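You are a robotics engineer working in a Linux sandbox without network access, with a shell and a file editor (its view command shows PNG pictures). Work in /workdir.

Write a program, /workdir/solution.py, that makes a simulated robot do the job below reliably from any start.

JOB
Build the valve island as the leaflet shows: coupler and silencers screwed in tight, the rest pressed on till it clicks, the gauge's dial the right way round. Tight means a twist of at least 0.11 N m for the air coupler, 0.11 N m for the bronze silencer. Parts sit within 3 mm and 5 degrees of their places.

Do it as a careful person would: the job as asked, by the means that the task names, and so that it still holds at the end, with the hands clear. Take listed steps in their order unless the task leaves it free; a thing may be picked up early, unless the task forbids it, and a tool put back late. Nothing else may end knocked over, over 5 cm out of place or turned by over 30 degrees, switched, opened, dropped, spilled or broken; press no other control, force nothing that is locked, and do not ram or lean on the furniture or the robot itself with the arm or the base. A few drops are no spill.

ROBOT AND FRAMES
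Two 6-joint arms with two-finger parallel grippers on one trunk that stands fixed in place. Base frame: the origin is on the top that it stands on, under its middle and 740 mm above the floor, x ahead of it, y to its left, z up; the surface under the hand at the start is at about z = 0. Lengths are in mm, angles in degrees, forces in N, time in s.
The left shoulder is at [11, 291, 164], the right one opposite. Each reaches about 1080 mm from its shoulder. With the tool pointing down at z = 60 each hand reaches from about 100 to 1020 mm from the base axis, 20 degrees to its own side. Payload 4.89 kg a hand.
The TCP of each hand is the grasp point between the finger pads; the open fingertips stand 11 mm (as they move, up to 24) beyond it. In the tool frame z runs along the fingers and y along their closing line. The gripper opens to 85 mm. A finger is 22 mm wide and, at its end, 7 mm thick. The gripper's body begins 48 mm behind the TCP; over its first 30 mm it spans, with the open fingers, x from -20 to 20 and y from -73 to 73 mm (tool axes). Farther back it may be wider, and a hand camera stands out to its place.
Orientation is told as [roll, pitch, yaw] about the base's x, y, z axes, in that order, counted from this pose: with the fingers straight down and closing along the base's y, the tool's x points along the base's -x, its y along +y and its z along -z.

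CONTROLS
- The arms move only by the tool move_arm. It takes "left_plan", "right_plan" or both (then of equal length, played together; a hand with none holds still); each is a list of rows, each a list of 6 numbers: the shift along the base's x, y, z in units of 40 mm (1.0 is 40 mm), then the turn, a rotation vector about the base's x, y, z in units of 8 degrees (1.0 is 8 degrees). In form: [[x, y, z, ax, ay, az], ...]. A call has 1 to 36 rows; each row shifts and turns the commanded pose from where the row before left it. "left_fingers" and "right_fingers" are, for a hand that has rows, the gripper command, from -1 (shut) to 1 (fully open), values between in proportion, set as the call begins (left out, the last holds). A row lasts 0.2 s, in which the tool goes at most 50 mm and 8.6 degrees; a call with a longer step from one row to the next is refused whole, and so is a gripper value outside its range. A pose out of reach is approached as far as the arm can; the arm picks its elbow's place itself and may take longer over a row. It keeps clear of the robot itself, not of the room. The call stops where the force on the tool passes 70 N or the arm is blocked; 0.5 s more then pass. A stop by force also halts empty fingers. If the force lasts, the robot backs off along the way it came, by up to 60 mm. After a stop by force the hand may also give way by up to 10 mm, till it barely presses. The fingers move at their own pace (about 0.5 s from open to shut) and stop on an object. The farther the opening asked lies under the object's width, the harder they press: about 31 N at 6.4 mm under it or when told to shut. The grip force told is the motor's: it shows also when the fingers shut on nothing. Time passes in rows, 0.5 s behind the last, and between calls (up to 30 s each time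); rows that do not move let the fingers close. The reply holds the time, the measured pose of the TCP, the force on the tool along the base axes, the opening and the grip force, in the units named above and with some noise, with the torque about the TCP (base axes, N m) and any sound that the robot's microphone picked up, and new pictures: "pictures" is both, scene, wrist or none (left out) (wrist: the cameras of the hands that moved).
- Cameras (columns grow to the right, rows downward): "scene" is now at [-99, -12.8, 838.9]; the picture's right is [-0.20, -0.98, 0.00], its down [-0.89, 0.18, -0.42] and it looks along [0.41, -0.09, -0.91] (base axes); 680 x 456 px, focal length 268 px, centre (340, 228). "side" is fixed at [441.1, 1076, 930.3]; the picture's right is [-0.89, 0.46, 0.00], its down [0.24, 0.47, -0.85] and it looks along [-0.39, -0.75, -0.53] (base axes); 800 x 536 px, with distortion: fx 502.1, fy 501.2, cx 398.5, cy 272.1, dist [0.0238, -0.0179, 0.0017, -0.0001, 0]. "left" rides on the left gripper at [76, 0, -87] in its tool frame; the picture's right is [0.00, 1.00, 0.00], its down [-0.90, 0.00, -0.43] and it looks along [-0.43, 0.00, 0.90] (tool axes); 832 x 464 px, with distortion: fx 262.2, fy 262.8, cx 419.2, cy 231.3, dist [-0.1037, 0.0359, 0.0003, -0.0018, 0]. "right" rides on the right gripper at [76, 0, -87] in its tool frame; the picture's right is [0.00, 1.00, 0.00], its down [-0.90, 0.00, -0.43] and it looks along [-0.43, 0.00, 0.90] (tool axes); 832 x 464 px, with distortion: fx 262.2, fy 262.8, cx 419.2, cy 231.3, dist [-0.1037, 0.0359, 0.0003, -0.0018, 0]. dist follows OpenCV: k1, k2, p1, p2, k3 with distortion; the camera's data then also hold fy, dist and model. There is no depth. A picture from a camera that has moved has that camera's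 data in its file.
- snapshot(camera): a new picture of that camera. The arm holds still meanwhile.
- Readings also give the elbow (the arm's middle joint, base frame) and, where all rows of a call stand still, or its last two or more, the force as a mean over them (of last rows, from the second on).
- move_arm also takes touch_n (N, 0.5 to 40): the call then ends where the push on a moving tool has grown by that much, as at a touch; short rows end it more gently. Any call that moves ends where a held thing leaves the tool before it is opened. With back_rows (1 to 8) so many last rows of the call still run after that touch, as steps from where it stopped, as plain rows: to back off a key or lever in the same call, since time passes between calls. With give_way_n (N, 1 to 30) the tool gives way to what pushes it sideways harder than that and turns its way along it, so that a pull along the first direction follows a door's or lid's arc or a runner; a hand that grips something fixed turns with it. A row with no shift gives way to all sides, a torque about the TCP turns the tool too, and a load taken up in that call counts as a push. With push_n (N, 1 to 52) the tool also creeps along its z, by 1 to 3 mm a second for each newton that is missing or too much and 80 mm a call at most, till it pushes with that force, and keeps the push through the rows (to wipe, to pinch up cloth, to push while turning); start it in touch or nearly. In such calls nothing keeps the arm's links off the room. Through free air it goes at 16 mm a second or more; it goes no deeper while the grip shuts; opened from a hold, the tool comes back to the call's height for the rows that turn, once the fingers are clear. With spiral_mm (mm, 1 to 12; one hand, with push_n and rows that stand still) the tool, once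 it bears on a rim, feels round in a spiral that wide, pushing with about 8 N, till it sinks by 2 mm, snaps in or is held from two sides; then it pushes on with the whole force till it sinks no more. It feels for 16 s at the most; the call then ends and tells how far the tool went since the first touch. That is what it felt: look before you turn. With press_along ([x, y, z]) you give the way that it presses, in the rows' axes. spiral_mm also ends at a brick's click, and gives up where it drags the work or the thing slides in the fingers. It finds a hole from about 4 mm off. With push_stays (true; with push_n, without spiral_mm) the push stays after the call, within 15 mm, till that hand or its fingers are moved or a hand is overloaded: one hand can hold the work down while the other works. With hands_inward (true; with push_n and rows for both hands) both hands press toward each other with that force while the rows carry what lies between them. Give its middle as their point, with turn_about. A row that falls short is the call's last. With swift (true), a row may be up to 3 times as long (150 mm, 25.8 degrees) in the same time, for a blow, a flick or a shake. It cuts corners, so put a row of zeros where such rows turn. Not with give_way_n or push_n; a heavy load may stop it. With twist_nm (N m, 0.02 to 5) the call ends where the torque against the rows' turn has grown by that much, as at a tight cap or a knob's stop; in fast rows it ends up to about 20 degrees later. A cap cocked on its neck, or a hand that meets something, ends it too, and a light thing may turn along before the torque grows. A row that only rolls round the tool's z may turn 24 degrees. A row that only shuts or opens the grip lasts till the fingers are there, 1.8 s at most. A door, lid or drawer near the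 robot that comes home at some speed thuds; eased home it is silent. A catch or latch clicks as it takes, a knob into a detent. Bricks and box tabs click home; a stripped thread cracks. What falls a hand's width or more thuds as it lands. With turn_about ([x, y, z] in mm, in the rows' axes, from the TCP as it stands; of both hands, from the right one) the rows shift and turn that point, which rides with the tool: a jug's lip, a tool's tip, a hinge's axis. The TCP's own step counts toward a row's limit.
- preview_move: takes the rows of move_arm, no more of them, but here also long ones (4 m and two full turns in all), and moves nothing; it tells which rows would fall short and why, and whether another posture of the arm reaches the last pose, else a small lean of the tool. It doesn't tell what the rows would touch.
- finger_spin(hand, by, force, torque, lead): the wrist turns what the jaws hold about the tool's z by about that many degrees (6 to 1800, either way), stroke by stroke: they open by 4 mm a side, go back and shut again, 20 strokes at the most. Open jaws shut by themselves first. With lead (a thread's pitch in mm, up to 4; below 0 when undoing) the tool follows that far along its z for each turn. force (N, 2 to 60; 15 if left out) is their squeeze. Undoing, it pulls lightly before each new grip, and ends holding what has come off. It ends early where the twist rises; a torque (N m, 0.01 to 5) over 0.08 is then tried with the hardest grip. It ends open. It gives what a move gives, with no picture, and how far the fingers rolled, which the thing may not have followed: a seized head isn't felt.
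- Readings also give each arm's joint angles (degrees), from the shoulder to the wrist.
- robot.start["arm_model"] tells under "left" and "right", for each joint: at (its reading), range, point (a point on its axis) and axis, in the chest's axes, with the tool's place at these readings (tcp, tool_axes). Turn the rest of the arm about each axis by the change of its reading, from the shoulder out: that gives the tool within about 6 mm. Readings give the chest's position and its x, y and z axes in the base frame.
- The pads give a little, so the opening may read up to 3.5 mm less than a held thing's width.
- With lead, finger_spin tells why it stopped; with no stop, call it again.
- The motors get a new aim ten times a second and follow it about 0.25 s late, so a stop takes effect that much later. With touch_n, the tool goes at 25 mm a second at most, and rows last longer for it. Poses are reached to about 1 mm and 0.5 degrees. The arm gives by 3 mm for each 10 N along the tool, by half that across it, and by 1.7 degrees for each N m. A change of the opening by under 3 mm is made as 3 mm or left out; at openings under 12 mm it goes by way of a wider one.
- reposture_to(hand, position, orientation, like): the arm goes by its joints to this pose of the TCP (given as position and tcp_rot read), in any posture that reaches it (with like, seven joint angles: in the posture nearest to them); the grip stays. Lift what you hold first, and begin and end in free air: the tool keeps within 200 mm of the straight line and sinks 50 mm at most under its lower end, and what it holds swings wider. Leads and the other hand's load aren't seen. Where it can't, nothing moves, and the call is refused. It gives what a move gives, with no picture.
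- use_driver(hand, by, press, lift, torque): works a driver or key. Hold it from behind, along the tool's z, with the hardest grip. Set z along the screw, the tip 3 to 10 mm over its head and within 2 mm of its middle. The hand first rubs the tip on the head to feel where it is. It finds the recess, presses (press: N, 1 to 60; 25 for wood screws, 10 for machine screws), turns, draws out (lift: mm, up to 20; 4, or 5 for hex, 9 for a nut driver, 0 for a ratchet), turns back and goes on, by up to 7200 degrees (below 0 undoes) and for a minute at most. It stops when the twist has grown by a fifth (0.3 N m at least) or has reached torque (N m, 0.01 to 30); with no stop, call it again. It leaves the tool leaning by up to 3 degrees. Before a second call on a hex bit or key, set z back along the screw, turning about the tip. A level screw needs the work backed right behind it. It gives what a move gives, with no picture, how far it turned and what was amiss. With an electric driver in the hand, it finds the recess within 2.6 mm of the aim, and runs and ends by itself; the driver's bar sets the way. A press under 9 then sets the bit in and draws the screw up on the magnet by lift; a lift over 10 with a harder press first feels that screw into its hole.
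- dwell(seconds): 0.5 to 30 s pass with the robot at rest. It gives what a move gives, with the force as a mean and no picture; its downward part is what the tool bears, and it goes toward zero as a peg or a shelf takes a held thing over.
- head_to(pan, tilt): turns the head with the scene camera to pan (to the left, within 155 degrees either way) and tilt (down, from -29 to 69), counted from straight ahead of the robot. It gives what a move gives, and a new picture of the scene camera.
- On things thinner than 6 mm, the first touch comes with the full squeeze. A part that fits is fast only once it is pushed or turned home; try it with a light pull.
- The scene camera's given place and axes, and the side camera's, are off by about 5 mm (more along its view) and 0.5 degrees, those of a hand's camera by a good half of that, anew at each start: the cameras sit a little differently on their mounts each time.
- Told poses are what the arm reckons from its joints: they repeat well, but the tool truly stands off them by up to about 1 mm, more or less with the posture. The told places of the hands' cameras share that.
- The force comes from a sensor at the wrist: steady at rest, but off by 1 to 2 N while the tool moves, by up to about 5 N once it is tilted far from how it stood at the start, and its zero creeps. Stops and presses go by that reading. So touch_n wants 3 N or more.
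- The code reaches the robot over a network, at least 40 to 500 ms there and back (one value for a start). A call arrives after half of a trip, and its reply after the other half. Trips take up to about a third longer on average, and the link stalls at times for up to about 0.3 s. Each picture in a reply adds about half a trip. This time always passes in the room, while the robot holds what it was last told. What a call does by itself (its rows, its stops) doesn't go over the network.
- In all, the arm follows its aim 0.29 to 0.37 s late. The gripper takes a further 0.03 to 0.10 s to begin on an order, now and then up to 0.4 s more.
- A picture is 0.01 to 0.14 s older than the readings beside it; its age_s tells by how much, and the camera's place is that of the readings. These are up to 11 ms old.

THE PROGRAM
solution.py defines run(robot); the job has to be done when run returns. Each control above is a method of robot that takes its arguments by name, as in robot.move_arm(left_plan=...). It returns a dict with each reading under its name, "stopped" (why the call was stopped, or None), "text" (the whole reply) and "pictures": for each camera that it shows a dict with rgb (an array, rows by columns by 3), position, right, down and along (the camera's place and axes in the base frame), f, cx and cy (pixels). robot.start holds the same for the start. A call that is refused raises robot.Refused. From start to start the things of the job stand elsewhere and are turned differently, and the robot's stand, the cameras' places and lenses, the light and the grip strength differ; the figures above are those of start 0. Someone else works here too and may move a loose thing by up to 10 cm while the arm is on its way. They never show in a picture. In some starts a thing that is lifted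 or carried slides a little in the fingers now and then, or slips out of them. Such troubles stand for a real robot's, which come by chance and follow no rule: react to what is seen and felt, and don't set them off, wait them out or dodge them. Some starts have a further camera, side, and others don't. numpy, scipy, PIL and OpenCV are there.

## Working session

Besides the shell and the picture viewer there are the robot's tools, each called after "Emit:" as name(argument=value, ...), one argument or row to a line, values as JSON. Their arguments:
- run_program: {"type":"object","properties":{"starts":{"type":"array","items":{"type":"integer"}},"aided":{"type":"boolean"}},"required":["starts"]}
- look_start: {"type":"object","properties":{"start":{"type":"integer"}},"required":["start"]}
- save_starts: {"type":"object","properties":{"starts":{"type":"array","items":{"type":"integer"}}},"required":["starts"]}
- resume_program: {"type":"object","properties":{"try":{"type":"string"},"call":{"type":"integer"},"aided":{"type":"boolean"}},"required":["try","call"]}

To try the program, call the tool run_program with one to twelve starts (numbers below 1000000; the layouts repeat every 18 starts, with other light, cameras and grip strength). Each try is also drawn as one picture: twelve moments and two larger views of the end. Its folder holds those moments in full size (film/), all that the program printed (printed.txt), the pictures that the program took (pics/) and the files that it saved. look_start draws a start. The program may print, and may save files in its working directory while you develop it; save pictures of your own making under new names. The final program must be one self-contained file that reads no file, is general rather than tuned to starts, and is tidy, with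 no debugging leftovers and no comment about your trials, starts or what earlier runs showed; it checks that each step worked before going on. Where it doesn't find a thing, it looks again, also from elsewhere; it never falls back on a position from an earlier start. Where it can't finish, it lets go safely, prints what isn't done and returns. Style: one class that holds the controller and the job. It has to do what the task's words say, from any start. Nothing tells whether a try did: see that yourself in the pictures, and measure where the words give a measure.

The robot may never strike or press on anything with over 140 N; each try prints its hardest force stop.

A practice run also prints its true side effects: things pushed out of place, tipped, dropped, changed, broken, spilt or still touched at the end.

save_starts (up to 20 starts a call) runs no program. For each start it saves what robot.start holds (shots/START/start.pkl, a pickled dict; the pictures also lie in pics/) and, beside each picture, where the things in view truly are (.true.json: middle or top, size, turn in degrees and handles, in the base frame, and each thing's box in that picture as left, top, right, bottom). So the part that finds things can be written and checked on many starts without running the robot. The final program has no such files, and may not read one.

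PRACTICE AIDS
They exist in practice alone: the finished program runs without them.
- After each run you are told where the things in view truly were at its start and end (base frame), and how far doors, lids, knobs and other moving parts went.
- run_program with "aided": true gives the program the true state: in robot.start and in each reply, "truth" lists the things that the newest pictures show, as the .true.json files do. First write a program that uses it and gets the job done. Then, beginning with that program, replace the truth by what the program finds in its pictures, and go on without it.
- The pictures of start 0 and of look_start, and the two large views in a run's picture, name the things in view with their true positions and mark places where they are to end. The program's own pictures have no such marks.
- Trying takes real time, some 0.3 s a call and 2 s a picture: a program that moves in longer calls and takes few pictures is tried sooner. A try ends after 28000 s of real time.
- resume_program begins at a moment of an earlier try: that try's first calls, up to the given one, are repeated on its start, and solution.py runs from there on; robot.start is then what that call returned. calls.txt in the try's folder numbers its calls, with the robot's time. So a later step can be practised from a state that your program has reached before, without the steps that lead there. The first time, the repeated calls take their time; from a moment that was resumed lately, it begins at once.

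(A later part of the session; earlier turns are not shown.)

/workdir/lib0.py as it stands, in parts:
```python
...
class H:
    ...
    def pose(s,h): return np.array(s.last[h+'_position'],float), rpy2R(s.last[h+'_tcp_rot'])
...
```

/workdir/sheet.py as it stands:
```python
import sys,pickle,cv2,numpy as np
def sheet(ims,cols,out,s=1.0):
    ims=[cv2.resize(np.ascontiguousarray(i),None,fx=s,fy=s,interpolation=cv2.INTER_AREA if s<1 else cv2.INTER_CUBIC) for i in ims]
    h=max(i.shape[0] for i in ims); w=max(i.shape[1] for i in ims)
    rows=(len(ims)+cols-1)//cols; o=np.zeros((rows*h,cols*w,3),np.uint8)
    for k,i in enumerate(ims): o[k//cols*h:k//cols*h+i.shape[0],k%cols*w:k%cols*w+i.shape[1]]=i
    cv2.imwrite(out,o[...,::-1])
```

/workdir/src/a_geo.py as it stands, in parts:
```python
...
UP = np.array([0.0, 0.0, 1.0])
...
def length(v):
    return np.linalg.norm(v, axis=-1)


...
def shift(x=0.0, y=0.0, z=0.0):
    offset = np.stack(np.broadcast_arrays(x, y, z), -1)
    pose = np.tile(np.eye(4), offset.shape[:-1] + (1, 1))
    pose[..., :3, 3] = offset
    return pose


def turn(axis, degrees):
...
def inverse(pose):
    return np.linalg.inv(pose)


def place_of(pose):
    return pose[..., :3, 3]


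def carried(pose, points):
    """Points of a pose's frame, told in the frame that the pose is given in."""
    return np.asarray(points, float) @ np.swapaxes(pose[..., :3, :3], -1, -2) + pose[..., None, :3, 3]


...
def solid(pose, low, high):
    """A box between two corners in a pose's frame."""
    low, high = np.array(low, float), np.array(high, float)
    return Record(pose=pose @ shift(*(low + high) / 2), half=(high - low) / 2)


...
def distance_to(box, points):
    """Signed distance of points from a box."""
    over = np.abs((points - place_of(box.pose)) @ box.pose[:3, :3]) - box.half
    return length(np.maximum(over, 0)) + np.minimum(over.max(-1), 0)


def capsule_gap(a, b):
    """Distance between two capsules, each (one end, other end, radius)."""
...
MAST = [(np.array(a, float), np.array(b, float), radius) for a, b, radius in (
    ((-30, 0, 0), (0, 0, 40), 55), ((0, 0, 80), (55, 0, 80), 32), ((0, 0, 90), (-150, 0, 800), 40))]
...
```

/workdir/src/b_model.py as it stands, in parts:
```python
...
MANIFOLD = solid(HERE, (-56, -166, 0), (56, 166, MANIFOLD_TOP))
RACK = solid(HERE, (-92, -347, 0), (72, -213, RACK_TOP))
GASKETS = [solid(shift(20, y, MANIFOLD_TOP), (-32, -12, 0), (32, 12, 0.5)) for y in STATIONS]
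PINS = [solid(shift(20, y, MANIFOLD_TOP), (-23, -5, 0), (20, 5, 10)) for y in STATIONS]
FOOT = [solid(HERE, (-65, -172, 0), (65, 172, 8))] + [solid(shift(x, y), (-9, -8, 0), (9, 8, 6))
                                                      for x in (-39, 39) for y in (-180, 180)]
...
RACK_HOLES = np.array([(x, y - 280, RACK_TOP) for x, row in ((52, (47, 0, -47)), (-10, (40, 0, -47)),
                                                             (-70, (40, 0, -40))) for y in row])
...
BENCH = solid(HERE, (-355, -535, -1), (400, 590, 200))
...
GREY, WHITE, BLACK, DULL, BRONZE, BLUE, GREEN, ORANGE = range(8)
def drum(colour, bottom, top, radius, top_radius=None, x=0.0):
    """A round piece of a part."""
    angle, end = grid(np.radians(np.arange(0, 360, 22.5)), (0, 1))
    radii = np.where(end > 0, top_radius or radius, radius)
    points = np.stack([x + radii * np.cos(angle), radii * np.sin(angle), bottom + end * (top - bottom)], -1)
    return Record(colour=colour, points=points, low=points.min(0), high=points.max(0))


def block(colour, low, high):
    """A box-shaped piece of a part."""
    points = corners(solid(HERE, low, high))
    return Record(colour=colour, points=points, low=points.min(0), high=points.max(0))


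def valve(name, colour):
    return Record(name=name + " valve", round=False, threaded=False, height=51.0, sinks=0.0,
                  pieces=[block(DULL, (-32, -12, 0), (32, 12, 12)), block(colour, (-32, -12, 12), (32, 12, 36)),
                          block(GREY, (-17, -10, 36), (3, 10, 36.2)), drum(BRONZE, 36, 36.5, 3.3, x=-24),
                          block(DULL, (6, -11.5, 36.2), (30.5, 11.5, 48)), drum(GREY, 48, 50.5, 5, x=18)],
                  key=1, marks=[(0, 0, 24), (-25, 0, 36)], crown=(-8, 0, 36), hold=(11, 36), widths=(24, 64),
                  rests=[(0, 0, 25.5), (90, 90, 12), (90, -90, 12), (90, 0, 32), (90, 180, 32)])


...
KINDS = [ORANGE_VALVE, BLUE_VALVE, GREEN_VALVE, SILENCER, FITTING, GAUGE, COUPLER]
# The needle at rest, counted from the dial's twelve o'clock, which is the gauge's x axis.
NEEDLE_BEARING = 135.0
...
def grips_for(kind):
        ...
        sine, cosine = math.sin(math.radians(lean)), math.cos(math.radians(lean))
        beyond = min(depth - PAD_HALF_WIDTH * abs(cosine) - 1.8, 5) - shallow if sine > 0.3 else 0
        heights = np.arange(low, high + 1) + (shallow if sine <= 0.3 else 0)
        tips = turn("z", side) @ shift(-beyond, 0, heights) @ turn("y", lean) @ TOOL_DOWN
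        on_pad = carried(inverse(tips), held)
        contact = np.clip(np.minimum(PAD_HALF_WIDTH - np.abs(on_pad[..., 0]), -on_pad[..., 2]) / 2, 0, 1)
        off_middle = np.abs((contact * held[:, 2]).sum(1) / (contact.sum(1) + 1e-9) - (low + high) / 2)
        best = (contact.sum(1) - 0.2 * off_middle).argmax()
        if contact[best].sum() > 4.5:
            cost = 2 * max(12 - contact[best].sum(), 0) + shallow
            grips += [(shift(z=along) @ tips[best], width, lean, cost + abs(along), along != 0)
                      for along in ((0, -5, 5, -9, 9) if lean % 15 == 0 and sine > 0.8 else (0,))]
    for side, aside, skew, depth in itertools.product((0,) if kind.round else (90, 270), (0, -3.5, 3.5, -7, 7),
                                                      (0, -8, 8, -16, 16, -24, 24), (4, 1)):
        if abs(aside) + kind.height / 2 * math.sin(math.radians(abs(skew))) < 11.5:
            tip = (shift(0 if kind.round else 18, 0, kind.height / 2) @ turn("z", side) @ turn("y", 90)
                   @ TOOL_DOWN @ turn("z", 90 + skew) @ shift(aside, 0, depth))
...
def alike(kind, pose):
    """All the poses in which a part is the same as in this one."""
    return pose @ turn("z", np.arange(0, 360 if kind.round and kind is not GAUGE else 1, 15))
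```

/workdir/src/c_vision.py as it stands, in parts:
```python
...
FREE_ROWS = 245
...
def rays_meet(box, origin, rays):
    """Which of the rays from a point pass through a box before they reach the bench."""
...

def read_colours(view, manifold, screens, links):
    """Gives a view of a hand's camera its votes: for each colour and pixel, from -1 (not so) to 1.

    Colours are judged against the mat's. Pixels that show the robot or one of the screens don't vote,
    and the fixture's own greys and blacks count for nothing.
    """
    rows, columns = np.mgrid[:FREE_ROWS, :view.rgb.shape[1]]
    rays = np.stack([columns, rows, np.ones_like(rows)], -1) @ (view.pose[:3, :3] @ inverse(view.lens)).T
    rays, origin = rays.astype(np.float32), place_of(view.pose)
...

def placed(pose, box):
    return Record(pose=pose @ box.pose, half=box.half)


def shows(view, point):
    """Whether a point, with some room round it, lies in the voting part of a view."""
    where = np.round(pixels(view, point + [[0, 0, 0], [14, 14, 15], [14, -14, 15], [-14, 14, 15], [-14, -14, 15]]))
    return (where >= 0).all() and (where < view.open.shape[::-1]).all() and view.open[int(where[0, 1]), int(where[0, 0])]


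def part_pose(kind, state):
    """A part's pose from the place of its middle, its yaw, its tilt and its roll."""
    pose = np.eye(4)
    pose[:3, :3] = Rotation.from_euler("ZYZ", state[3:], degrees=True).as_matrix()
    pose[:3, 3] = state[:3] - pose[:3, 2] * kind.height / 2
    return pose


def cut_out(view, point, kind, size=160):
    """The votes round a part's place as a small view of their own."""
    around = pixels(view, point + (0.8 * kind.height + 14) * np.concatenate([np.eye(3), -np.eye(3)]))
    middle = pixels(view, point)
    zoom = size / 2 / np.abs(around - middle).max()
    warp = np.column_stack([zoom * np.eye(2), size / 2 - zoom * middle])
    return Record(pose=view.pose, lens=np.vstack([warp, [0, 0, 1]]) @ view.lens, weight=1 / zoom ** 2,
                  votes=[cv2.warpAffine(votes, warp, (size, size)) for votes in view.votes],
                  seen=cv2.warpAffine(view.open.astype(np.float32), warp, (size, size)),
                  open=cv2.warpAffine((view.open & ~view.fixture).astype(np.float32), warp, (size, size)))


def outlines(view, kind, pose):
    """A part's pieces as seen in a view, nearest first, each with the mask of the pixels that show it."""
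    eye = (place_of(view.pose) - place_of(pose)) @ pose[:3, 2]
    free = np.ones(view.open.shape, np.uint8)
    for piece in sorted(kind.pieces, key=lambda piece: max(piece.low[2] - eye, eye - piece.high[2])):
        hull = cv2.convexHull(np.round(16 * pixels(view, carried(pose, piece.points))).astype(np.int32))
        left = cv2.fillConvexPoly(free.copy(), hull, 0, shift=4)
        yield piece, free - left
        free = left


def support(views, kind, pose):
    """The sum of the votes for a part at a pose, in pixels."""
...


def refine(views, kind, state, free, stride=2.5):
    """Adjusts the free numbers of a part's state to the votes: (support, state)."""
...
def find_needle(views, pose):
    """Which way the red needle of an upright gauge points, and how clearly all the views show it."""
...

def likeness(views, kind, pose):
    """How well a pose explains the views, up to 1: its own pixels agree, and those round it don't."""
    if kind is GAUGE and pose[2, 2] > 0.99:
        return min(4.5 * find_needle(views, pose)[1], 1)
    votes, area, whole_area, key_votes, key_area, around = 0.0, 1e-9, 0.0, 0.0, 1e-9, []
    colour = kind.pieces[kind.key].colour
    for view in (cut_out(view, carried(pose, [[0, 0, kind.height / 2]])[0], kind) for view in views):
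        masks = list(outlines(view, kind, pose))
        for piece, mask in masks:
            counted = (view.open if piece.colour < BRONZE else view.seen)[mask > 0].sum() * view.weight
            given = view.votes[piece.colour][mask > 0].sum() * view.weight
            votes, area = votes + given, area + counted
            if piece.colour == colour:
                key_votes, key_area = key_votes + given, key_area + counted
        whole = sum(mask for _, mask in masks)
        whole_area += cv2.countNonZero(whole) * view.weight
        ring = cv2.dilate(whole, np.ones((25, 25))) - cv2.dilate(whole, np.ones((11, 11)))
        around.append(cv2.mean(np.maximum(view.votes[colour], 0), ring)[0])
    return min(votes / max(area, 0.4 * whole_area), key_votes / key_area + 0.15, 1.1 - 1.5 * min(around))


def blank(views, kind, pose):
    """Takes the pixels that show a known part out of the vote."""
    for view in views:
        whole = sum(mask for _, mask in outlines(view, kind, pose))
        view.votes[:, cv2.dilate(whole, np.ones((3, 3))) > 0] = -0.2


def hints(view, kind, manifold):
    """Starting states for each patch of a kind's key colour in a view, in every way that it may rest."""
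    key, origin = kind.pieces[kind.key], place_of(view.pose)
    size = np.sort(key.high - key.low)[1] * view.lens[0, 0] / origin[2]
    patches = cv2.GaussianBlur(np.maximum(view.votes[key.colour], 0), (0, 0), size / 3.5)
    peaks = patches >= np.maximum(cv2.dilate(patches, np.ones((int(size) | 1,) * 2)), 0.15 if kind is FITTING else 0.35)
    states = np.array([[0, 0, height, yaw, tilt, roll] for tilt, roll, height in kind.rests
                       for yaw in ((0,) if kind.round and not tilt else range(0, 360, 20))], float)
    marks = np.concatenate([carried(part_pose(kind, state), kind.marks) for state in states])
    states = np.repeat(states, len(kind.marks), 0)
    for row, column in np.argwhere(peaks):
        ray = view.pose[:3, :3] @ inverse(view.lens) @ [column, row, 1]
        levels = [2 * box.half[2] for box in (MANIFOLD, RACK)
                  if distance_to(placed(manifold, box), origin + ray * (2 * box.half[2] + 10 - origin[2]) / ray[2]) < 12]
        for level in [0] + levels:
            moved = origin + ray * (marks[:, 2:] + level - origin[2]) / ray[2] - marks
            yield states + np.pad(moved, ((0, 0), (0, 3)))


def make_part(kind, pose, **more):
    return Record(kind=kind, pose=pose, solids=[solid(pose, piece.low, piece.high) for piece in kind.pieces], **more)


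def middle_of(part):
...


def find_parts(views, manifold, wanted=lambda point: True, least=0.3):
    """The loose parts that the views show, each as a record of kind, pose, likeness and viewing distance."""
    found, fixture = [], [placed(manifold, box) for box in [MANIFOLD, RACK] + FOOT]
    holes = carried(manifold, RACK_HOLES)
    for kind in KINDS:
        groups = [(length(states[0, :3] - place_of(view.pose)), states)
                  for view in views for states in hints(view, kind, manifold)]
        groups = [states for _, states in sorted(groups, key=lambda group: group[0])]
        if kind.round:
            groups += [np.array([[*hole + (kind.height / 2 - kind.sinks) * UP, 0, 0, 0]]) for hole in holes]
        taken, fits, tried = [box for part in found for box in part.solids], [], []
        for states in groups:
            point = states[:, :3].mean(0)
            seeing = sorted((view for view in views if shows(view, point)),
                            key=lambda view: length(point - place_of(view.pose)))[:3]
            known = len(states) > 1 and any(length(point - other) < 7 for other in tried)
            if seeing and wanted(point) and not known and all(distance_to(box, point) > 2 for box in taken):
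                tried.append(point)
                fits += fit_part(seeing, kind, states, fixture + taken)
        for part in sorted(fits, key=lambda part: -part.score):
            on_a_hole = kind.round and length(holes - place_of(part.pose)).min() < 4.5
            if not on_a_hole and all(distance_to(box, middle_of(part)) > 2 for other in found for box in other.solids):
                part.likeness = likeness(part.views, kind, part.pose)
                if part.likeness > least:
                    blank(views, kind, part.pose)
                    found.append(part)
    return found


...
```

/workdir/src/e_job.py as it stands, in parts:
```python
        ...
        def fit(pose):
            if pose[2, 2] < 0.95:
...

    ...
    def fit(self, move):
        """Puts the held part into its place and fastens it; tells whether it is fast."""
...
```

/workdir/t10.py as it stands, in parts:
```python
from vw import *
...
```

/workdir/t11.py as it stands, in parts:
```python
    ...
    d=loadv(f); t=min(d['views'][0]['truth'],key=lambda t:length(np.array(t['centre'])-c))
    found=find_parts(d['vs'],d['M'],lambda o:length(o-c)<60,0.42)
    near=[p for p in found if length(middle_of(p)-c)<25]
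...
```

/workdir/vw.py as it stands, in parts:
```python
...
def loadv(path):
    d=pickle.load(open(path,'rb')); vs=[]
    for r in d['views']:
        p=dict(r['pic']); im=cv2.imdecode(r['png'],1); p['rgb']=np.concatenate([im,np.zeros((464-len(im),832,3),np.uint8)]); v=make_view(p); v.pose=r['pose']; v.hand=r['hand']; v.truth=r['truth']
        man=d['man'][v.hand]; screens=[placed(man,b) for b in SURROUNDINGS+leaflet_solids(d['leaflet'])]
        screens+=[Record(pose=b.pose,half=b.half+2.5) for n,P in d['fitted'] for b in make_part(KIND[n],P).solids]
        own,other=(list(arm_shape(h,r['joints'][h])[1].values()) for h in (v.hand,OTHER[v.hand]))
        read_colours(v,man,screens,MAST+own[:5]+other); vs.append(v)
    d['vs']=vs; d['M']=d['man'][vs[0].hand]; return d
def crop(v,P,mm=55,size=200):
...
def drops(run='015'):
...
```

View /workdir/v/a.png

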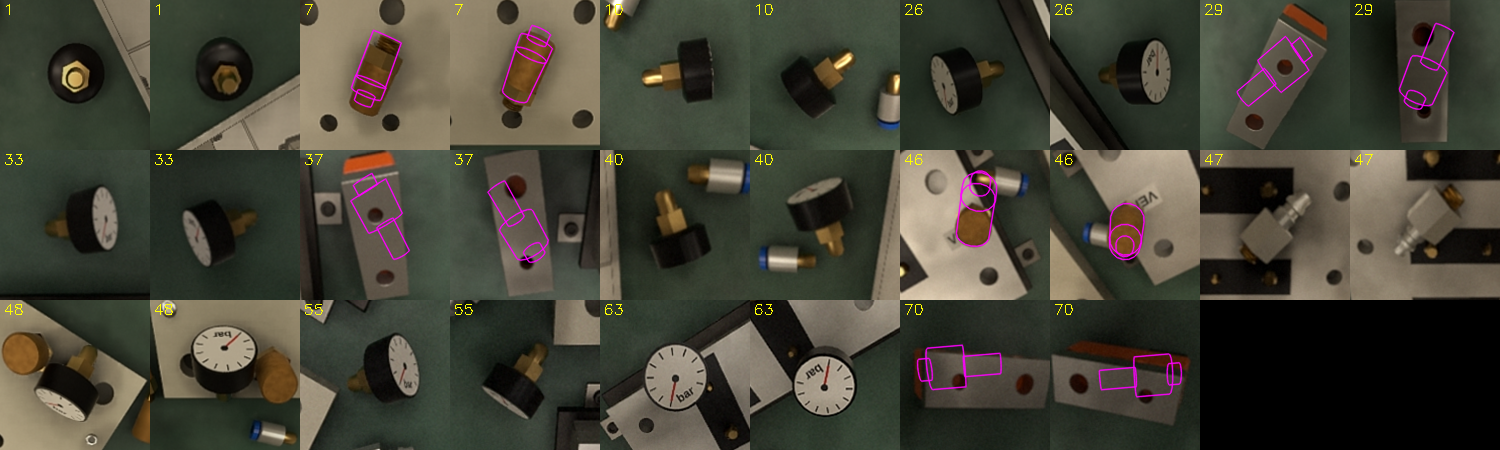

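```bash
cd /workdir; cat data.py t4.py r4.sh t8.py r8.sh; cat tp.py rp.sh; wc -l mock.py
```

```text
import pickle,glob,os
for f in 'src/a_geo src/b_model src/c_vision'.split(): exec(open(f'/workdir/{f}.py').read())
from sheet import sheet
STARTS=[0,1,2,4,5,6,7,8,9,10,11,12,13,14,15,17]
def load(s):
    d=pickle.load(open(glob.glob(f'/workdir/runs/01[01]_start{s}/data.pkl')[0],'rb'))
    for l in d['log']:
        p=dict(l['pic']); p['rgb']=cv2.imdecode(l['jpg'],1); v=make_view(p); v.pose=v.told@d['mount'][l['hand']]; l['view']=v
    close=[l for l in d['log'] if l['tag']=='close']
    d['things']=sorted(d['things'],key=lambda t:t['centre'][1]); d['close']=[close[2*k:2*k+2] for k in range(len(d['things']))]
    return d
def crop(v,P,r=45,z=2):
    u=pixels(v,np.array(P,float)); M=np.array([[z,0,r*z-u[0]*z],[0,z,r*z-u[1]*z]])
    return cv2.warpAffine(v.rgb,M,(2*r*z,2*r*z),flags=cv2.INTER_CUBIC)
from data import *
import sys,time
np.set_printoptions(suppress=True,precision=1,linewidth=200)
def prep(d,l):
    M=d['man'][l['hand']]; scr=[placed(M,b) for b in SURROUNDINGS+leaflet_solids(d['leaflet'])]
    links=MAST+[c for h in MIRROR for n,c in arm_shape(h,l['joints'][h])[1].items() if h!=l['hand'] or n in('column','shoulder','upper arm','elbow','forearm')]
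    read_colours(l['view'],M,scr,links); return l['view']
def mid(p): return carried(p.pose,[[0,0,p.kind.height/2]])[0]
def tilt(p): return np.degrees(np.arccos(np.clip(p.pose[2,2],-1,1)))
def same(p,t): return all(w in t['name'] for w in p.kind.name.split())
def draw(v,p,r=50,z=2):
    im=v.rgb.copy(); c=mid(p); im=crop(v,c,r,z); u=pixels(v,c)
    for pc in p.kind.pieces:
        h=cv2.convexHull(np.round(16*((pixels(v,carried(p.pose,pc.points))-u)*z+r*z)).astype('i4')); cv2.polylines(im,[h],True,(255,0,255),1,cv2.LINE_AA,4)
    return im
if __name__=='__main__':
  for s in map(int,sys.argv[1:]):
    d=load(s); t0=time.time(); M=d['man']['right']
    V=[prep(d,l) for l in d['log'] if l['tag']=='survey']; t1=time.time()
    P=find_parts(V,M); print('start',s,len(P),round(t1-t0,1),round(time.time()-t1,1))
    used=[]; txt=[]
    for t in d['things']:
        c=[p for p in P if same(p,t) and length(mid(p)-t['centre'])<15]
        if not c: print('   MISSED',t['name'],t['centre'],t['tilt']); continue
        p=c[0]; used.append(id(p)); e=length(mid(p)-t['centre'])
        txt.append('%s %.2f'%(p.kind.name[:3],p.likeness))
        if e>3 or abs(tilt(p)-t['tilt'])>6: print('   off',t['name'],t['centre'],t['tilt'],mid(p),round(tilt(p)),round(p.likeness,2))
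    print('  min',min(txt,key=lambda t:t[-4:]))
    for p in P:
        if id(p) not in used: print('   FALSE',p.kind.name,mid(p),mid(p)[:2]-M[:2,3],round(tilt(p)),round(p.likeness,2))
(python t4.py 0 1 2 4 5 6 7 8 > o1.txt 2>&1 & python t4.py 9 10 11 12 13 14 15 17 > o2.txt 2>&1; wait); cat o1.txt o2.txt | sed ':a;N;$!ba;s/\n  min/ min/g' | head -70
from t4 import *
E_=[];T0=time.time()
for s in map(int,sys.argv[1:]):
    d=load(s)
    for t,c in zip(d['things'],d['close']):
        M=d['man'][c[0]['hand']]; V=[prep(d,l) for l in c]; C=np.array(t['centre'],float)
        now=[q for q in c[0]['truth'] if q['name']==t['name'] and length(np.array(q['centre'])-C)<2]
        if not now: continue
        P=find_parts(V,M,lambda p:length(p-C)<70)
        p=[p for p in P if same(p,t) and length(mid(p)-C)<15]
        if not p: print(s,'MISSED',t['name'],C,t['tilt'],[(q.kind.name,mid(q),round(tilt(q))) for q in P]); continue
        p=p[0]; e=mid(p)-C; E_.append((p.kind.name[-5:],*e,p.likeness))
        if length(e)>2.2 or abs(tilt(p)-t['tilt'])>4 or p.likeness<.45 or t['tilt'] not in(0,90,91): print(s,t['name'],C,t['tilt'],e,round(tilt(p)),round(100*p.likeness))
        if p.kind is GAUGE: print(s,'gauge yaw',round((bearing(p.pose[:3,0])-t['yaw']-90+180)%360-180,1),end='; ')
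        for q in P:
            if min(length(mid(q)-u['centre']) for u in c[0]['truth']+c[1]['truth'] if same(q,u) or u['name']=='leaflet' or u is t)>15: print(s,'FALSE',q.kind.name,mid(q)-C,round(100*q.likeness))
np.set_printoptions(precision=2); print()
for n in sorted({e[0] for e in E_}):
    a=np.array([e[1:] for e in E_ if e[0]==n]); print(n,len(a),a.mean(0),a.std(0))
print((time.time()-T0)/len(E_))
(python t8.py 0 1 2 4 5 6 7 8 > o1.txt 2>&1 & python t8.py 9 10 11 12 13 14 15 17 > o2.txt 2>&1; wait); cat o1.txt o2.txt | head -80
for f in 'src/a_geo src/b_model src/c_vision'.split(): exec(open(f'{f}.py').read())
exec(open('src/d_ctrl.py').read()+open('src/e_job.py').read()); exec(open('mock.py').read())
import time,sys,pickle
np.set_printoptions(suppress=True,precision=0,linewidth=200)
def setup(s):
    m=Mock(s); b=ValveIslandBuilder(m); b.clear_the_view()
    L=[x for x in geo.truth(s) if x['name']=='leaflet'][0]
    b.manifold=shift(*MAN[s]); b.leaflet=inverse(b.manifold)@shift(*L['centre'][:2])@turn('z',L['yaw']+90)@shift(-96); b.furnish()
    b.manifold_for={h:b.manifold for h in MIRROR}; return m,b
FAILS=[]
_route=ValveIslandBuilder.route
def route(self,hand,goal,gap):
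    w=_route(self,hand,goal,gap)
    if w is None: pickle.dump(dict(hand=hand,goal=goal,gap=gap,state=self.state,held=self.held,loose=self.loose,fitted=self.fitted,furn=self.furniture,man=self.manifold),open('fails/%d.pkl'%(time.time()*1000),'wb'))
    return w
ValveIslandBuilder.route=route
def job(b,m,verbose=True):
    bad=0; out=[]
    for kind,x,y in STEPS:
        home=shift(x,y,36-kind.sinks); txt=kind.name[:3]
        for k in range(4):
            parts=[p for p in b.loose if p.kind is kind]
            if not parts: txt+=' none'; break
            p=max(parts,key=lambda p:p.pose[2,2]) if k==0 else parts[-1]; t=time.time(); mv=b.plan(p,home); dt=time.time()-t
            if mv is None:
                mv,o=b.plan_clearing(p,home)
                if mv: txt+=' CLEAR'; b.forget([o]); b.loose.insert(0,make_part(o.kind,mv.place@inverse(mv.grip))); mv=b.plan(p,home)
            while mv is None and b.least_room>-2: b.least_room-=1; txt+=' DARE'; mv=b.plan(p,home)
            b.least_room=LEAST_ROOM
            if mv is None: txt+=' NOPLAN %s tilt %.0f (%.0fs)'%(middle_of(p),np.degrees(np.arccos(p.pose[2,2])),dt); bad+=1; b.forget([p]); break
            lean=lambda T:np.degrees(np.arccos(np.clip(-T[2,2],-1,1)))
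            txt+=' %s%.0f>%.0f%s'%(mv.hand[0],lean(mv.pick),lean(mv.place),'!' if mv.gap-mv.width<10 else '')+(' c%.0f'%mv.cost if mv.cost>90 else '')+(' (%.0fs)'%dt if dt>3 else '')
            ok=b.come_over(mv.hand,mv.pick,mv.gap); b.forget([p]); b.held=mv; b.holds=lambda:True
            ok2=b.come_over(mv.hand,mv.place); b.held=None
            if not(ok and ok2): txt+=' NOROUTE%d%d'%(ok,ok2); bad+=1
            if mv.final: b.fitted.append(make_part(kind,b.manifold@home)); break
            b.loose.append(make_part(kind,mv.place@inverse(mv.grip)))
        out.append(txt)
    return bad,out
if __name__=='__main__':
  INV=pickle.load(open('inv.pkl','rb'))
  for s in map(int,sys.argv[1:]):
    t=time.time(); m,b=setup(s); b.loose=[make_part([k for k in KINDS if k.name==n][0],P) for n,P in INV[s]]
    bad,out=job(b,m); print(s,'bad',bad,'cpu %.0f'%(time.time()-t),' | '.join(out),flush=True)
(python tp.py 0 1 2 4 5 6 7 8 > o1.txt 2>&1 & python tp.py 9 10 11 12 13 14 15 17 > o2.txt 2>&1; wait); cat o1.txt o2.txt | python -c "
import sys
for l in sys.stdin:
    p=l.strip().split(' | '); print(' | '.join([p[0]]+[q for q in p[1:] if 'NO' in q or 'DARE' in q or 'CLEAR' in q or q.count('>')>3]))"
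24 mock.py
```

```bash
cd /workdir; python t10.py | cut -c1-200 | head -30; du -sh runs; ls runs | tr '\n' ' '
```

```text
start2/views_0092.pkl [1.3 0.1] L0.54 [np.float64(0.55)]  |5:0.76(644) 0:-0.52(68) |5:0.77(623) 0:-0.20(274)
start3/views_0111.pkl [-0.1  0.7] L0.45 [np.float64(0.46)]  |5:0.60(872) 0:-0.67(97) |5:0.79(889) 0:-0.29(405)
start4/views_0134.pkl [0.6 1. ] L0.55 [np.float64(0.56)]  |5:0.80(867) 0:0.04(95) |5:0.81(879) 0:-0.36(385)
start5/views_0094.pkl [-0.2 -0.7] L0.53 [np.float64(0.53)]  |5:0.75(634) 0:-0.16(84) |5:0.78(904) 0:-0.28(434)
start5/views_0107.pkl [ 0.5 -1.3] L0.77 [np.float64(0.77)]  |5:0.75(893) 0:-0.07(126) |5:0.85(866) 0:-0.03(393)
start5/views_0111.pkl [ 0.4 -1. ] L0.64 [np.float64(0.64)]  |5:0.77(869) 0:-0.06(120) |5:0.53(660) 0:-0.04(313)
start5/views_0123.pkl [ 0.2 -1.2] L0.67 [np.float64(0.67)]  |5:0.60(887) 0:-0.02(147) |5:0.78(898) 0:0.08(416)
start6/views_0100.pkl [ 0.8 -0.6] L0.42 [np.float64(0.42)]  |5:0.58(625) 0:-0.22(71) |5:0.65(626) 0:-0.22(284)
start8/views_0117.pkl [0.4 0.1] L0.39 []  |5:0.71(629) 0:-0.93(63) |5:0.71(623) 0:-0.78(264)
start8/views_0121.pkl [0.7 0.5] L0.37 []  |5:0.68(862) 0:-0.60(75) |5:0.68(623) 0:-0.75(274)
start9/views_0075.pkl [-0.4  0.5] L0.21 []  |5:0.70(637) 0:-0.22(77) |5:0.05(859) 0:-0.47(379)
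start9/views_0079.pkl [-0.3  0.6] L0.43 [np.float64(0.43)]  |5:0.45(860) 0:-0.46(95) |5:0.81(880) 0:-0.19(388)
875M	runs
002_start0 003_start0 004_start0 005_start0 006_start0 006_start18 006_start36 007_start0 007_start18 007_start36 007_start54 008_start0 009_start0 009_start11 010_start0 010_start11 010_start17 010_start5 011_start1 011_start10 011_start12 011_start13 011_start14 011_start15 011_start2 011_start4 011_start6 011_start7 011_start8 011_start9 012_start0 012_start1 012_start11 012_start7 013_start0 014_start0 015_start0 015_start10 015_start13 015_start2 015_start3 015_start4 015_start5 015_start6 015_start8 015_start9 
```

```bash
cd /workdir; cp -r src src_v1; python - <<'E'
import re
p='src/b_model.py'; s=open(p).read()
a=s.index('def valve(name, colour):'); b=s.index("# The needle at rest")
s=s[:a]+'''def look(key, rests, marks=None, faintest=0.35):
    """A way in which a part shows.

    The key is the piece whose colour gives it away, at least so faintly, and the marks are the points at
    which that colour shows best. Each rest is a tilt, a roll and the height of the part's middle.
    """
    return Record(key=key, rests=rests, marks=marks or [(key.low + key.high) / 2], faintest=faintest)


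def valve(name, colour):
    base, body = block(DULL, (-32, -12, 0), (32, 12, 12)), block(colour, (-32, -12, 12), (32, 12, 36))
    on_top = [block(GREY, (-17, -10, 36), (3, 10, 36.2)), drum(BRONZE, 36, 36.5, 3.3, x=-24),
              block(DULL, (6, -11.5, 36.2), (30.5, 11.5, 48)), drum(GREY, 48, 50.5, 5, x=18)]
    rests = [(0, 0, 25.5), (90, 90, 12), (90, -90, 12), (90, 0, 32), (90, 180, 32)]
    looks = [look(body, rests, [(0, 0, 24), (-25, 0, 36)]), look(base, [(162, 180, 20)], [(0, 0, 0), (18, 0, 0)])]
    return Record(name=name + " valve", pieces=[base, body] + on_top, looks=looks, round=False, threaded=False,
                  height=51.0, crown=(-8, 0, 36), hold=(11, 36), widths=(24, 64), sinks=0.0)


def round_part(name, pieces, key, hold, width, sinks, threaded=False, faintest=0.35):
    height = pieces[-1].high[2]
    looks = [look(pieces[key], [(0, 0, height / 2), (90, 180, width / 2)], faintest=faintest)]
    return Record(name=name, pieces=pieces, looks=looks, round=True, threaded=threaded,
                  height=height, crown=(0, 0, height), hold=hold, widths=(width,), sinks=sinks)


# For each kind of part: its pieces from the foot up; its usual look and those that only a fall leads to;
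# where to press on it (crown); the stretch of its height that fingers can hold and its widths there;
# and how deep it sinks into a hole.
ORANGE_VALVE, BLUE_VALVE, GREEN_VALVE = valve("orange", ORANGE), valve("blue", BLUE), valve("green", GREEN)
SILENCER = round_part("silencer", [drum(BRONZE, 0, 6.5, 6), drum(BRONZE, 6.5, 14.5, 10.3),
                                   drum(BRONZE, 14.5, 42, 10, 9)],
                      key=2, hold=(10, 40), width=20, sinks=7, threaded=True)
FITTING = round_part("fitting", [drum(BRONZE, 0, 11, 4.3, 5), drum(GREY, 11, 29, 8), drum(BLUE, 30, 34.5, 7.5)],
                     key=2, hold=(14, 30), width=16, sinks=11, faintest=0.15)
COUPLER = round_part("coupler", [drum(BRONZE, 0, 6, 6), drum(GREY, 6, 26, 11.3), drum(GREY, 26, 47, 5.5)],
                     key=1, hold=(10, 26), width=22, sinks=6, threaded=True)
GAUGE = round_part("gauge", [drum(BRONZE, 0, 11, 4, 5), drum(BRONZE, 11, 23, 7), drum(BLACK, 23, 37, 16.5),
                             drum(WHITE, 37, 37.1, 15.2)], key=3, hold=(22, 37), width=33, sinks=10.5)
GAUGE.looks = [look(GAUGE.pieces[3], [(0, 0, 18.5)], faintest=0.15),
               look(GAUGE.pieces[2], [(61, 180, 12.3), (90, 180, 16.5), (180, 180, 18.5)], faintest=0.2)]
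KINDS = [ORANGE_VALVE, BLUE_VALVE, GREEN_VALVE, SILENCER, FITTING, GAUGE, COUPLER]
'''+s[b:]
s=s.replace('''        if contact[best].sum() > 4.5:''','''        if contact[best].sum() > 4.5 and (not kind.round or side == 0 or lean <= 30):''')
s=s.replace('''    return pose @ turn("z", np.arange(0, 360 if kind.round and kind is not GAUGE else 1, 15))''','''    dial_counts = kind is GAUGE and pose[2, 2] > 0.95
    return pose @ turn("z", np.arange(0, 360 if kind.round and not dial_counts else 1, 15))''')
open(p,'w').write(s)

p='src/c_vision.py'; s=open(p).read()
a=s.index('def read_colours('); b=s.index('def placed(')
s=s[:a]+'''def map_view(view, manifold, screens, links):
    """Masks of what the upper rows of a hand camera's view show, as far as that is known beforehand.

    Hidden are the robot's links, the screens and all that lies beyond the bench.
    """
    rows, columns = np.mgrid[:FREE_ROWS, :view.rgb.shape[1]]
    rays = np.stack([columns, rows, np.ones_like(rows)], -1) @ (view.pose[:3, :3] @ inverse(view.lens)).T
    rays, origin = rays.astype(np.float32), place_of(view.pose)

    def showing(boxes, wider=0.0):
        boxes = [Record(pose=manifold @ box.pose, half=box.half + [wider, wider, 0]) for box in boxes]
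        return np.any([rays_meet(box, origin, rays) for box in boxes], 0)

    ground = origin + rays[::8, ::8] * (origin[2] / np.maximum(-rays[::8, ::8, 2:], 0.05))
    hidden = distance_to(placed(manifold, BENCH), ground) > 0
    for link in links:
        hidden |= capsule_gap((origin, ground, 0), link) < 14
    hidden = cv2.resize(hidden.astype(np.uint8), rays.shape[1::-1], interpolation=cv2.INTER_NEAREST) > 0
    hidden |= np.any([rays_meet(box, origin, rays) for box in screens], 0)
    fixture = cv2.dilate(showing([MANIFOLD, RACK] + FOOT).astype(np.uint8), np.ones((3, 3))) > 0
    return Record(hidden=hidden, fixture=fixture, dark=showing(GASKETS, -2),
                  bright=showing(TOPS, -2) & ~showing(GASKETS, 2.5))


def read_colours(view, known):
    """Gives a view its votes: for each colour and pixel, from -1 (not so) to 1.

    Colours are judged against the mat's. Hidden pixels don't vote, and the fixture's own greys and
    blacks count for nothing.
    """
    logs = np.log(cv2.GaussianBlur(view.rgb[:FREE_ROWS].astype(np.float32), (0, 0), 0.7) + 6)
    greenish = (logs[..., 1] > logs[..., 0] + 0.03) & (logs[..., 1] > logs[..., 2] + 0.03)
    mat = greenish & ~known.fixture & ~known.hidden
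    logs -= np.median(logs[mat] if mat.sum() > 2000 else logs.reshape(-1, 3), 0)
    red, blue, light = logs[..., 0] - logs[..., 1], logs[..., 2] - logs[..., 1], logs.mean(-1)

    def above(value, limit, soft):
        return np.clip((value - limit) / (2 * soft) + 0.5, 0, 1)

    bright = np.maximum(light, 0)
    share = np.zeros((8,) + light.shape, np.float32)
    share[BLUE] = above(blue - 0.7 * np.maximum(red, 0), 0.27, 0.1)
    share[GREEN] = above(0.35 * bright - red - blue, 0.36, 0.1) * above(-red, 0.03, 0.05) * above(-blue, 0, 0.05)
    share[ORANGE] = above(red + 0.25 * blue, 0.56, 0.08)
    share[BRONZE] = above(-blue, 0.14, 0.08) * above(red, 0.16, 0.08) * (1 - share[ORANGE])
    neutral = above(red + 0.1 * bright, 0.17, 0.06) * np.clip(1 - share.sum(0), 0, 1)
    share[GREY] = neutral * above(light, -0.75, 0.3)
    share[BLACK] = np.maximum(neutral * above(-light, 0.1, 0.4), above(-light, 1.2, 0.3))
    share[DULL] = np.maximum(neutral, above(-light, 0.7, 0.2) * (1 - share[BRONZE:].max(0)))
    share[[GREY, DULL]] *= np.where(known.dark, above(light, -0.1, 0.2), 1)
    metal = np.clip(60 * light + 60, 0, 255).astype(np.uint8)
    metal = cv2.medianBlur(metal, int(20000 / view.pose[2, 3]) | 1) / 60 - 1
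    share[WHITE] = neutral * np.where(known.fixture, above(light - metal, 0.15, 0.08), above(light, 0.4, 0.2))
    view.heeded = np.tile(~known.hidden, (8, 1, 1))
    for colour, stands_out in ((GREY, known.dark), (DULL, known.dark), (BLACK, known.bright), (WHITE, False)):
        view.heeded[colour] &= ~known.fixture | stands_out
    most = np.where(view.heeded, 1, np.array([0.3 * (colour == WHITE) for colour in range(8)])[:, None, None])
    least = np.where(known.fixture, -0.3, -1)
    view.votes = np.where(known.hidden, 0, least + (most - least) * share).astype(np.float32)
    view.open, view.redness, view.light = ~known.hidden, red, light


'''+s[b:]
s=s.replace('''                  votes=[cv2.warpAffine(votes, warp, (size, size)) for votes in view.votes],
                  seen=cv2.warpAffine(view.open.astype(np.float32), warp, (size, size)),
                  open=cv2.warpAffine((view.open & ~view.fixture).astype(np.float32), warp, (size, size)))''','''                  votes=[cv2.warpAffine(votes, warp, (size, size)) for votes in view.votes],
                  heeded=[cv2.warpAffine(heeded.view(np.uint8), warp, (size, size)) for heeded in view.heeded])''')
s=s.replace("free = np.ones(view.open.shape, np.uint8)","free = np.ones(view.votes[0].shape, np.uint8)")
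a=s.index('def likeness('); b=s.index('def blank(')
s=s[:a]+'''def look_in(kind, pose):
    """The look that a part has in a pose."""
    tilt = math.degrees(math.acos(np.clip(pose[2, 2], -1, 1)))
    return min(kind.looks, key=lambda look: min(abs(rest[0] - tilt) for rest in look.rests))


def likeness(views, kind, pose):
    """How well a pose explains the views, up to 1: its own pixels agree, and those round it don't."""
    upright, colour = pose[2, 2] > 0.99, look_in(kind, pose).key.colour
    if upright and kind is GAUGE:
        return min(4.5 * find_needle(views, pose)[1], 1)
    # A standing fitting's side mirrors the mat, and its collar may glare in one view.
    key_alone = upright and kind is FITTING
    if key_alone and len(views) > 1:
        return max(likeness([view], kind, pose) for view in views)
    votes, area, whole_area, key_votes, key_area, around = 0.0, 1e-9, 0.0, 0.0, 1e-9, []
    for view in (cut_out(view, carried(pose, [[0, 0, kind.height / 2]])[0], kind) for view in views):
        masks = list(outlines(view, kind, pose))
        for piece, mask in masks:
            counted = view.heeded[piece.colour][mask > 0].sum() * view.weight
            given = view.votes[piece.colour][mask > 0].sum() * view.weight
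            if piece.colour == colour or not key_alone:
                votes, area = votes + given, area + counted
            if piece.colour == colour:
                key_votes, key_area = key_votes + given, key_area + counted
        whole = sum(mask for _, mask in masks)
        whole_area += cv2.countNonZero(whole) * view.weight
        ring = cv2.dilate(whole, np.ones((25, 25))) - cv2.dilate(whole, np.ones((11, 11)))
        around.append(cv2.mean(np.maximum(view.votes[colour], 0), ring)[0])
    return min(votes / max(area, 0.4 * whole_area), key_votes / key_area + 0.15, 1.1 - 1.5 * min(around))


'''+s[b:]
a=s.index('def hints('); b=s.index('def make_part(')
s=s[:a]+'''def hints(view, kind, look, manifold):
    """Starting states for each patch of a look's key colour in a view, in every way that the part may rest."""
    origin = place_of(view.pose)
    size = np.sort(look.key.high - look.key.low)[1] * view.lens[0, 0] / origin[2]
    patches = cv2.GaussianBlur(np.maximum(view.votes[look.key.colour], 0), (0, 0), size / 3.5)
    peaks = patches >= np.maximum(cv2.dilate(patches, np.ones((int(size) | 1,) * 2)), look.faintest)
    states = np.array([[0, 0, height, yaw, tilt, roll] for tilt, roll, height in look.rests
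                       for yaw in ((0,) if kind.round and not tilt % 180 else range(0, 360, 20))], float)
    marks = np.concatenate([carried(part_pose(kind, state), look.marks) for state in states])
    states = np.repeat(states, len(look.marks), 0)
    tops = [placed(manifold, top) for top in TOPS]
    for row, column in np.argwhere(peaks):
        ray = view.pose[:3, :3] @ inverse(view.lens) @ [column, row, 1]
        ray /= ray[2]
        levels = [top.pose[2, 3] for top in tops
                  if distance_to(top, origin + ray * (top.pose[2, 3] + 10 - origin[2])) < 14]
        for level in [0] + levels:
            yield states + np.pad(origin + ray * (marks[:, 2:] + level - origin[2]) - marks, ((0, 0), (0, 3)))


'''+s[b:]
a=s.index('def find_parts(')
s=s[:a]+'''def room_round(kind, state, boxes):
    """The distance between a part and the nearest of some boxes; below zero where it sticks in one."""
    points = carried(part_pose(kind, state), np.concatenate([piece.points for piece in kind.pieces]))
    return min(distance_to(box, points).min() for box in boxes)


def find_parts(views, manifold, kinds, strayed=None, wanted=lambda point: True, least=0.3):
    """The loose parts of some kinds that the views show; one kind may have strayed and lie in any way."""
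    found, fixture = [], [placed(manifold, box) for box in [MANIFOLD, RACK] + FOOT]
    holes = carried(manifold, RACK_HOLES)
    for kind, look in [(kind, look) for kind in kinds for look in kind.looks[:None if kind is strayed else 1]]:
        groups = [(length(states[0, :3] - place_of(view.pose)), states)
                  for view in views for states in hints(view, kind, look, manifold)]
        groups = [(states, False) for _, states in sorted(groups, key=lambda group: group[0])]
        if kind.round and look is kind.looks[0]:
            groups += [(np.array([[*hole + (kind.height / 2 - kind.sinks) * UP, 0, 0, 0]]), True) for hole in holes]
        taken, fits, tried = [box for part in found for box in part.solids], [], []
        for states, in_hole in groups:
            point = states[:, :3].mean(0)
            seeing = sorted((view for view in views if shows(view, point)),
                            key=lambda view: length(point - place_of(view.pose)))[:3]
            known = not in_hole and any(length(point - other) < 7 for other in tried)
            if seeing and wanted(point) and not known and all(distance_to(box, point) > 2 for box in taken):
                tried.append(point)
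                fits += fit_part(seeing, kind, states, fixture, taken, in_hole)
        for part in sorted(fits, key=lambda part: -part.score):
            on_a_hole = kind.round and length(holes - place_of(part.pose)).min() < 4.5
            if not on_a_hole and all(distance_to(box, middle_of(part)) > 2 for other in found for box in other.solids):
                part.likeness = likeness(part.views, kind, part.pose)
                if part.likeness > least:
                    blank(views, kind, part.pose)
                    found.append(part)
    return found


def seeds_among(states, view, kind):
    """The few states that a view bears out best, none of them like another."""
    scores = np.array([support([view], kind, part_pose(kind, state)) for state in states])
    masks = outlines(view, kind, part_pose(kind, states[scores.argmax()]))
    area = view.weight * sum(cv2.countNonZero(mask) for _, mask in masks)
    seeds = []
    for k in np.argsort(-scores):
        new = all((np.abs((states[k] - seed + 180) % 360 - 180)[3:] > (70, 1, 1)).any() for seed in seeds)
        if new and scores[k] > max(scores.max() - 0.3 * area, -0.15 * area):
            seeds.append(states[k])
    return seeds[:4]


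def fit_part(views, kind, states, fixture, others, in_hole):
    """The part that the best starting states lead to, in a list that is empty if the views don't bear it out."""
    cuts = [cut_out(view, states[:, :3].mean(0), kind) for view in views]
    fits = [refine(cuts, kind, seed, (0, 1) if kind.round and not seed[4] % 180 else (0, 1, 3))
            for seed in seeds_among(states, cuts[0], kind)]
    # A valve on its end is rare, and needs better support to be believed.
    score, state = max(fits, default=(0, None), key=lambda fit: fit[0] * (
        0.85 if not kind.round and fit[1][4] == 90 and fit[1][5] % 180 == 0 else 1))
    if not fits or likeness(views, kind, part_pose(kind, state)) < 0.1:
        return []
    if kind is GAUGE and not state[4]:
        state[3] = find_needle(views, part_pose(kind, state))[0] - NEEDLE_BEARING
    elif len(views) > 1 and not in_hole and room_round(kind, state, fixture + others) < 3:
        # What touches something else may lean on it.
        free = range(5 if kind.round else 6)
        starts = [seed + [0, 0, 3, 0, lean, 0] for _, seed in fits if seed[4] for lean in (-30, 10)] + [state]
        leaning = max((refine(cuts, kind, start, free, 3) for start in starts), key=lambda fit: fit[0])
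        leaning = refine(cuts, kind, leaning[1], free)
        if leaning[0] > 1.02 * score and (np.abs(leaning[1] - state)[4:] > 6).any():
            score, state = leaning
    if length(state[:2] - states[0, :2]) > 3 if in_hole else room_round(kind, state, fixture) < -7:
        return []
    distances = length(state[:3] - np.array([place_of(view.pose) for view in views]))
    return [make_part(kind, part_pose(kind, state), views=views, score=score / (distances ** -2).sum())]

'''
open(p,'w').write(s)
p='src/b_model.py'; s=open(p).read()
s=s.replace('''GASKETS = [''','''TOPS = [solid(shift(z=box.half[2]) @ box.pose, -box.half * [1, 1, 0], box.half * [1, 1, 0]) for box in (MANIFOLD, RACK)]
GASKETS = [''',1)
open(p,'w').write(s)
for p in ('vw.py','t4.py'):
    s=open(p).read()
    s=s.replace("read_colours(v,man,screens,MAST+own[:5]+other)","read_colours(v,map_view(v,man,screens,MAST+own[:5]+other))").replace("read_colours(l['view'],M,scr,links)","read_colours(l['view'],map_view(l['view'],M,scr,links))").replace("find_parts(V,M)","find_parts(V,M,KINDS)")
    open(p,'w').write(s)
s=open('t8.py').read().replace("find_parts(V,M,lambda","find_parts(V,M,KINDS,None,lambda"); open('t8.py','w').write(s)
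s=open('t11.py').read().replace("d['M'],lambda","d['M'],[q for q in KINDS if q is not COUPLER or k is COUPLER],k,lambda"); open('t11.py','w').write(s)
E
tail -c 300 src/b_model.py; time python t11.py; python t10.py | cut -c1-60
```

```text
hs, leans=leans,
                  costs=costs, rough=rough)


def alike(kind, pose):
    """All the poses in which a part is the same as in this one."""
    dial_counts = kind is GAUGE and pose[2, 2] > 0.95
    return pose @ turn("z", np.arange(0, 360 if kind.round and not dial_counts else 1, 15))
26 start2/views_0075.pkl gauge [405.  79.  12.] 61 
33 start3/views_0094.pkl gauge [420.  47.  12.] 61 
46 start4/views_0218.pkl silencer [ 314. -247.   57.] 0 <silencer [ 321.7 -252.3   47. ] t43 y141 L0.62>
47 start4/views_0249.pkl coupler [309. -22.  47.] 90 
48 start5/views_0076.pkl gauge [ 364. -297.   32.] 61 
63 start8/views_0099.pkl gauge [364.  24.  55.] 0 
73
start2/views_0092.pkl [1.3 0.1] L0.77 [np.float64(0.55)]  |5
start3/views_0111.pkl [-0.1  0.7] L0.79 [np.float64(0.46)]  
start4/views_0134.pkl [0.6 1. ] L0.80 [np.float64(0.56)]  |5
start5/views_0094.pkl [-0.2 -0.7] L0.78 [np.float64(0.53)]  
start5/views_0107.pkl [ 0.5 -1.3] L0.85 [np.float64(0.77)]  
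start5/views_0111.pkl [ 0.4 -1. ] L0.78 [np.float64(0.64)]  
start5/views_0123.pkl [ 0.2 -1.2] L0.78 [np.float64(0.67)]  
start6/views_0100.pkl [ 0.8 -0.6] L0.63 [np.float64(0.42)]  
start8/views_0117.pkl [0.4 0.1] L0.72 []  |5:0.71(629) 0:-0.
start8/views_0121.pkl [0.7 0.5] L0.68 []  |5:0.68(862) 0:-0.
start9/views_0075.pkl [-0.4  0.5] L0.71 []  |5:0.70(637) 0:-
start9/views_0079.pkl [-0.3  0.6] L0.81 [np.float64(0.43)]  
real	0m39.455s
user	0m40.013s
sys	0m0.248s
```

```bash
cd /workdir; cat > t12.py <<'E'
from vw import *
import sys
ims=[]; D=list(drops())
_fp=fit_part
def fit_part(views,kind,states,*a):
    r=_fp(views,kind,states,*a)
    if kind is k: print('   hint',states[:,:3].mean(0),len(states),len(views),[(middle_of(p),round(tilt(p.pose)),round(likeness(p.views,kind,p.pose),2),round(p.score/1e6,1)) for p in r])
    return r
for i in map(int,sys.argv[1:]):
    k,c,f=D[i]; d=loadv(f); print(i,k.name,c)
    for v in d['vs'][:2]:
        im,M=crop(v,c,42,150); ims.append(im)
        for col in ({GAUGE.name:(BLACK,WHITE,BRONZE),COUPLER.name:(GREY,BRONZE,BLACK)}.get(k.name,(BRONZE,GREY,DULL))):
            ims.append(np.repeat(np.uint8(127+127*cv2.warpAffine(v.votes[col],M,(150,150)))[...,None],3,2))
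    found=find_parts(d['vs'],d['M'],[q for q in KINDS if q is not COUPLER or k is COUPLER],k,lambda o:length(o-c)<60,0.42)
sheet(ims,8,'v/a.png')
E
python t12.py 26 33 48 63 46 47
```

```text
26 gauge [405.  79.  12.]
33 gauge [420.  47.  12.]
48 gauge [ 364. -297.   32.]
63 gauge [364.  24.  55.]
46 silencer [ 314. -247.   57.]
47 coupler [309. -22.  47.]
```

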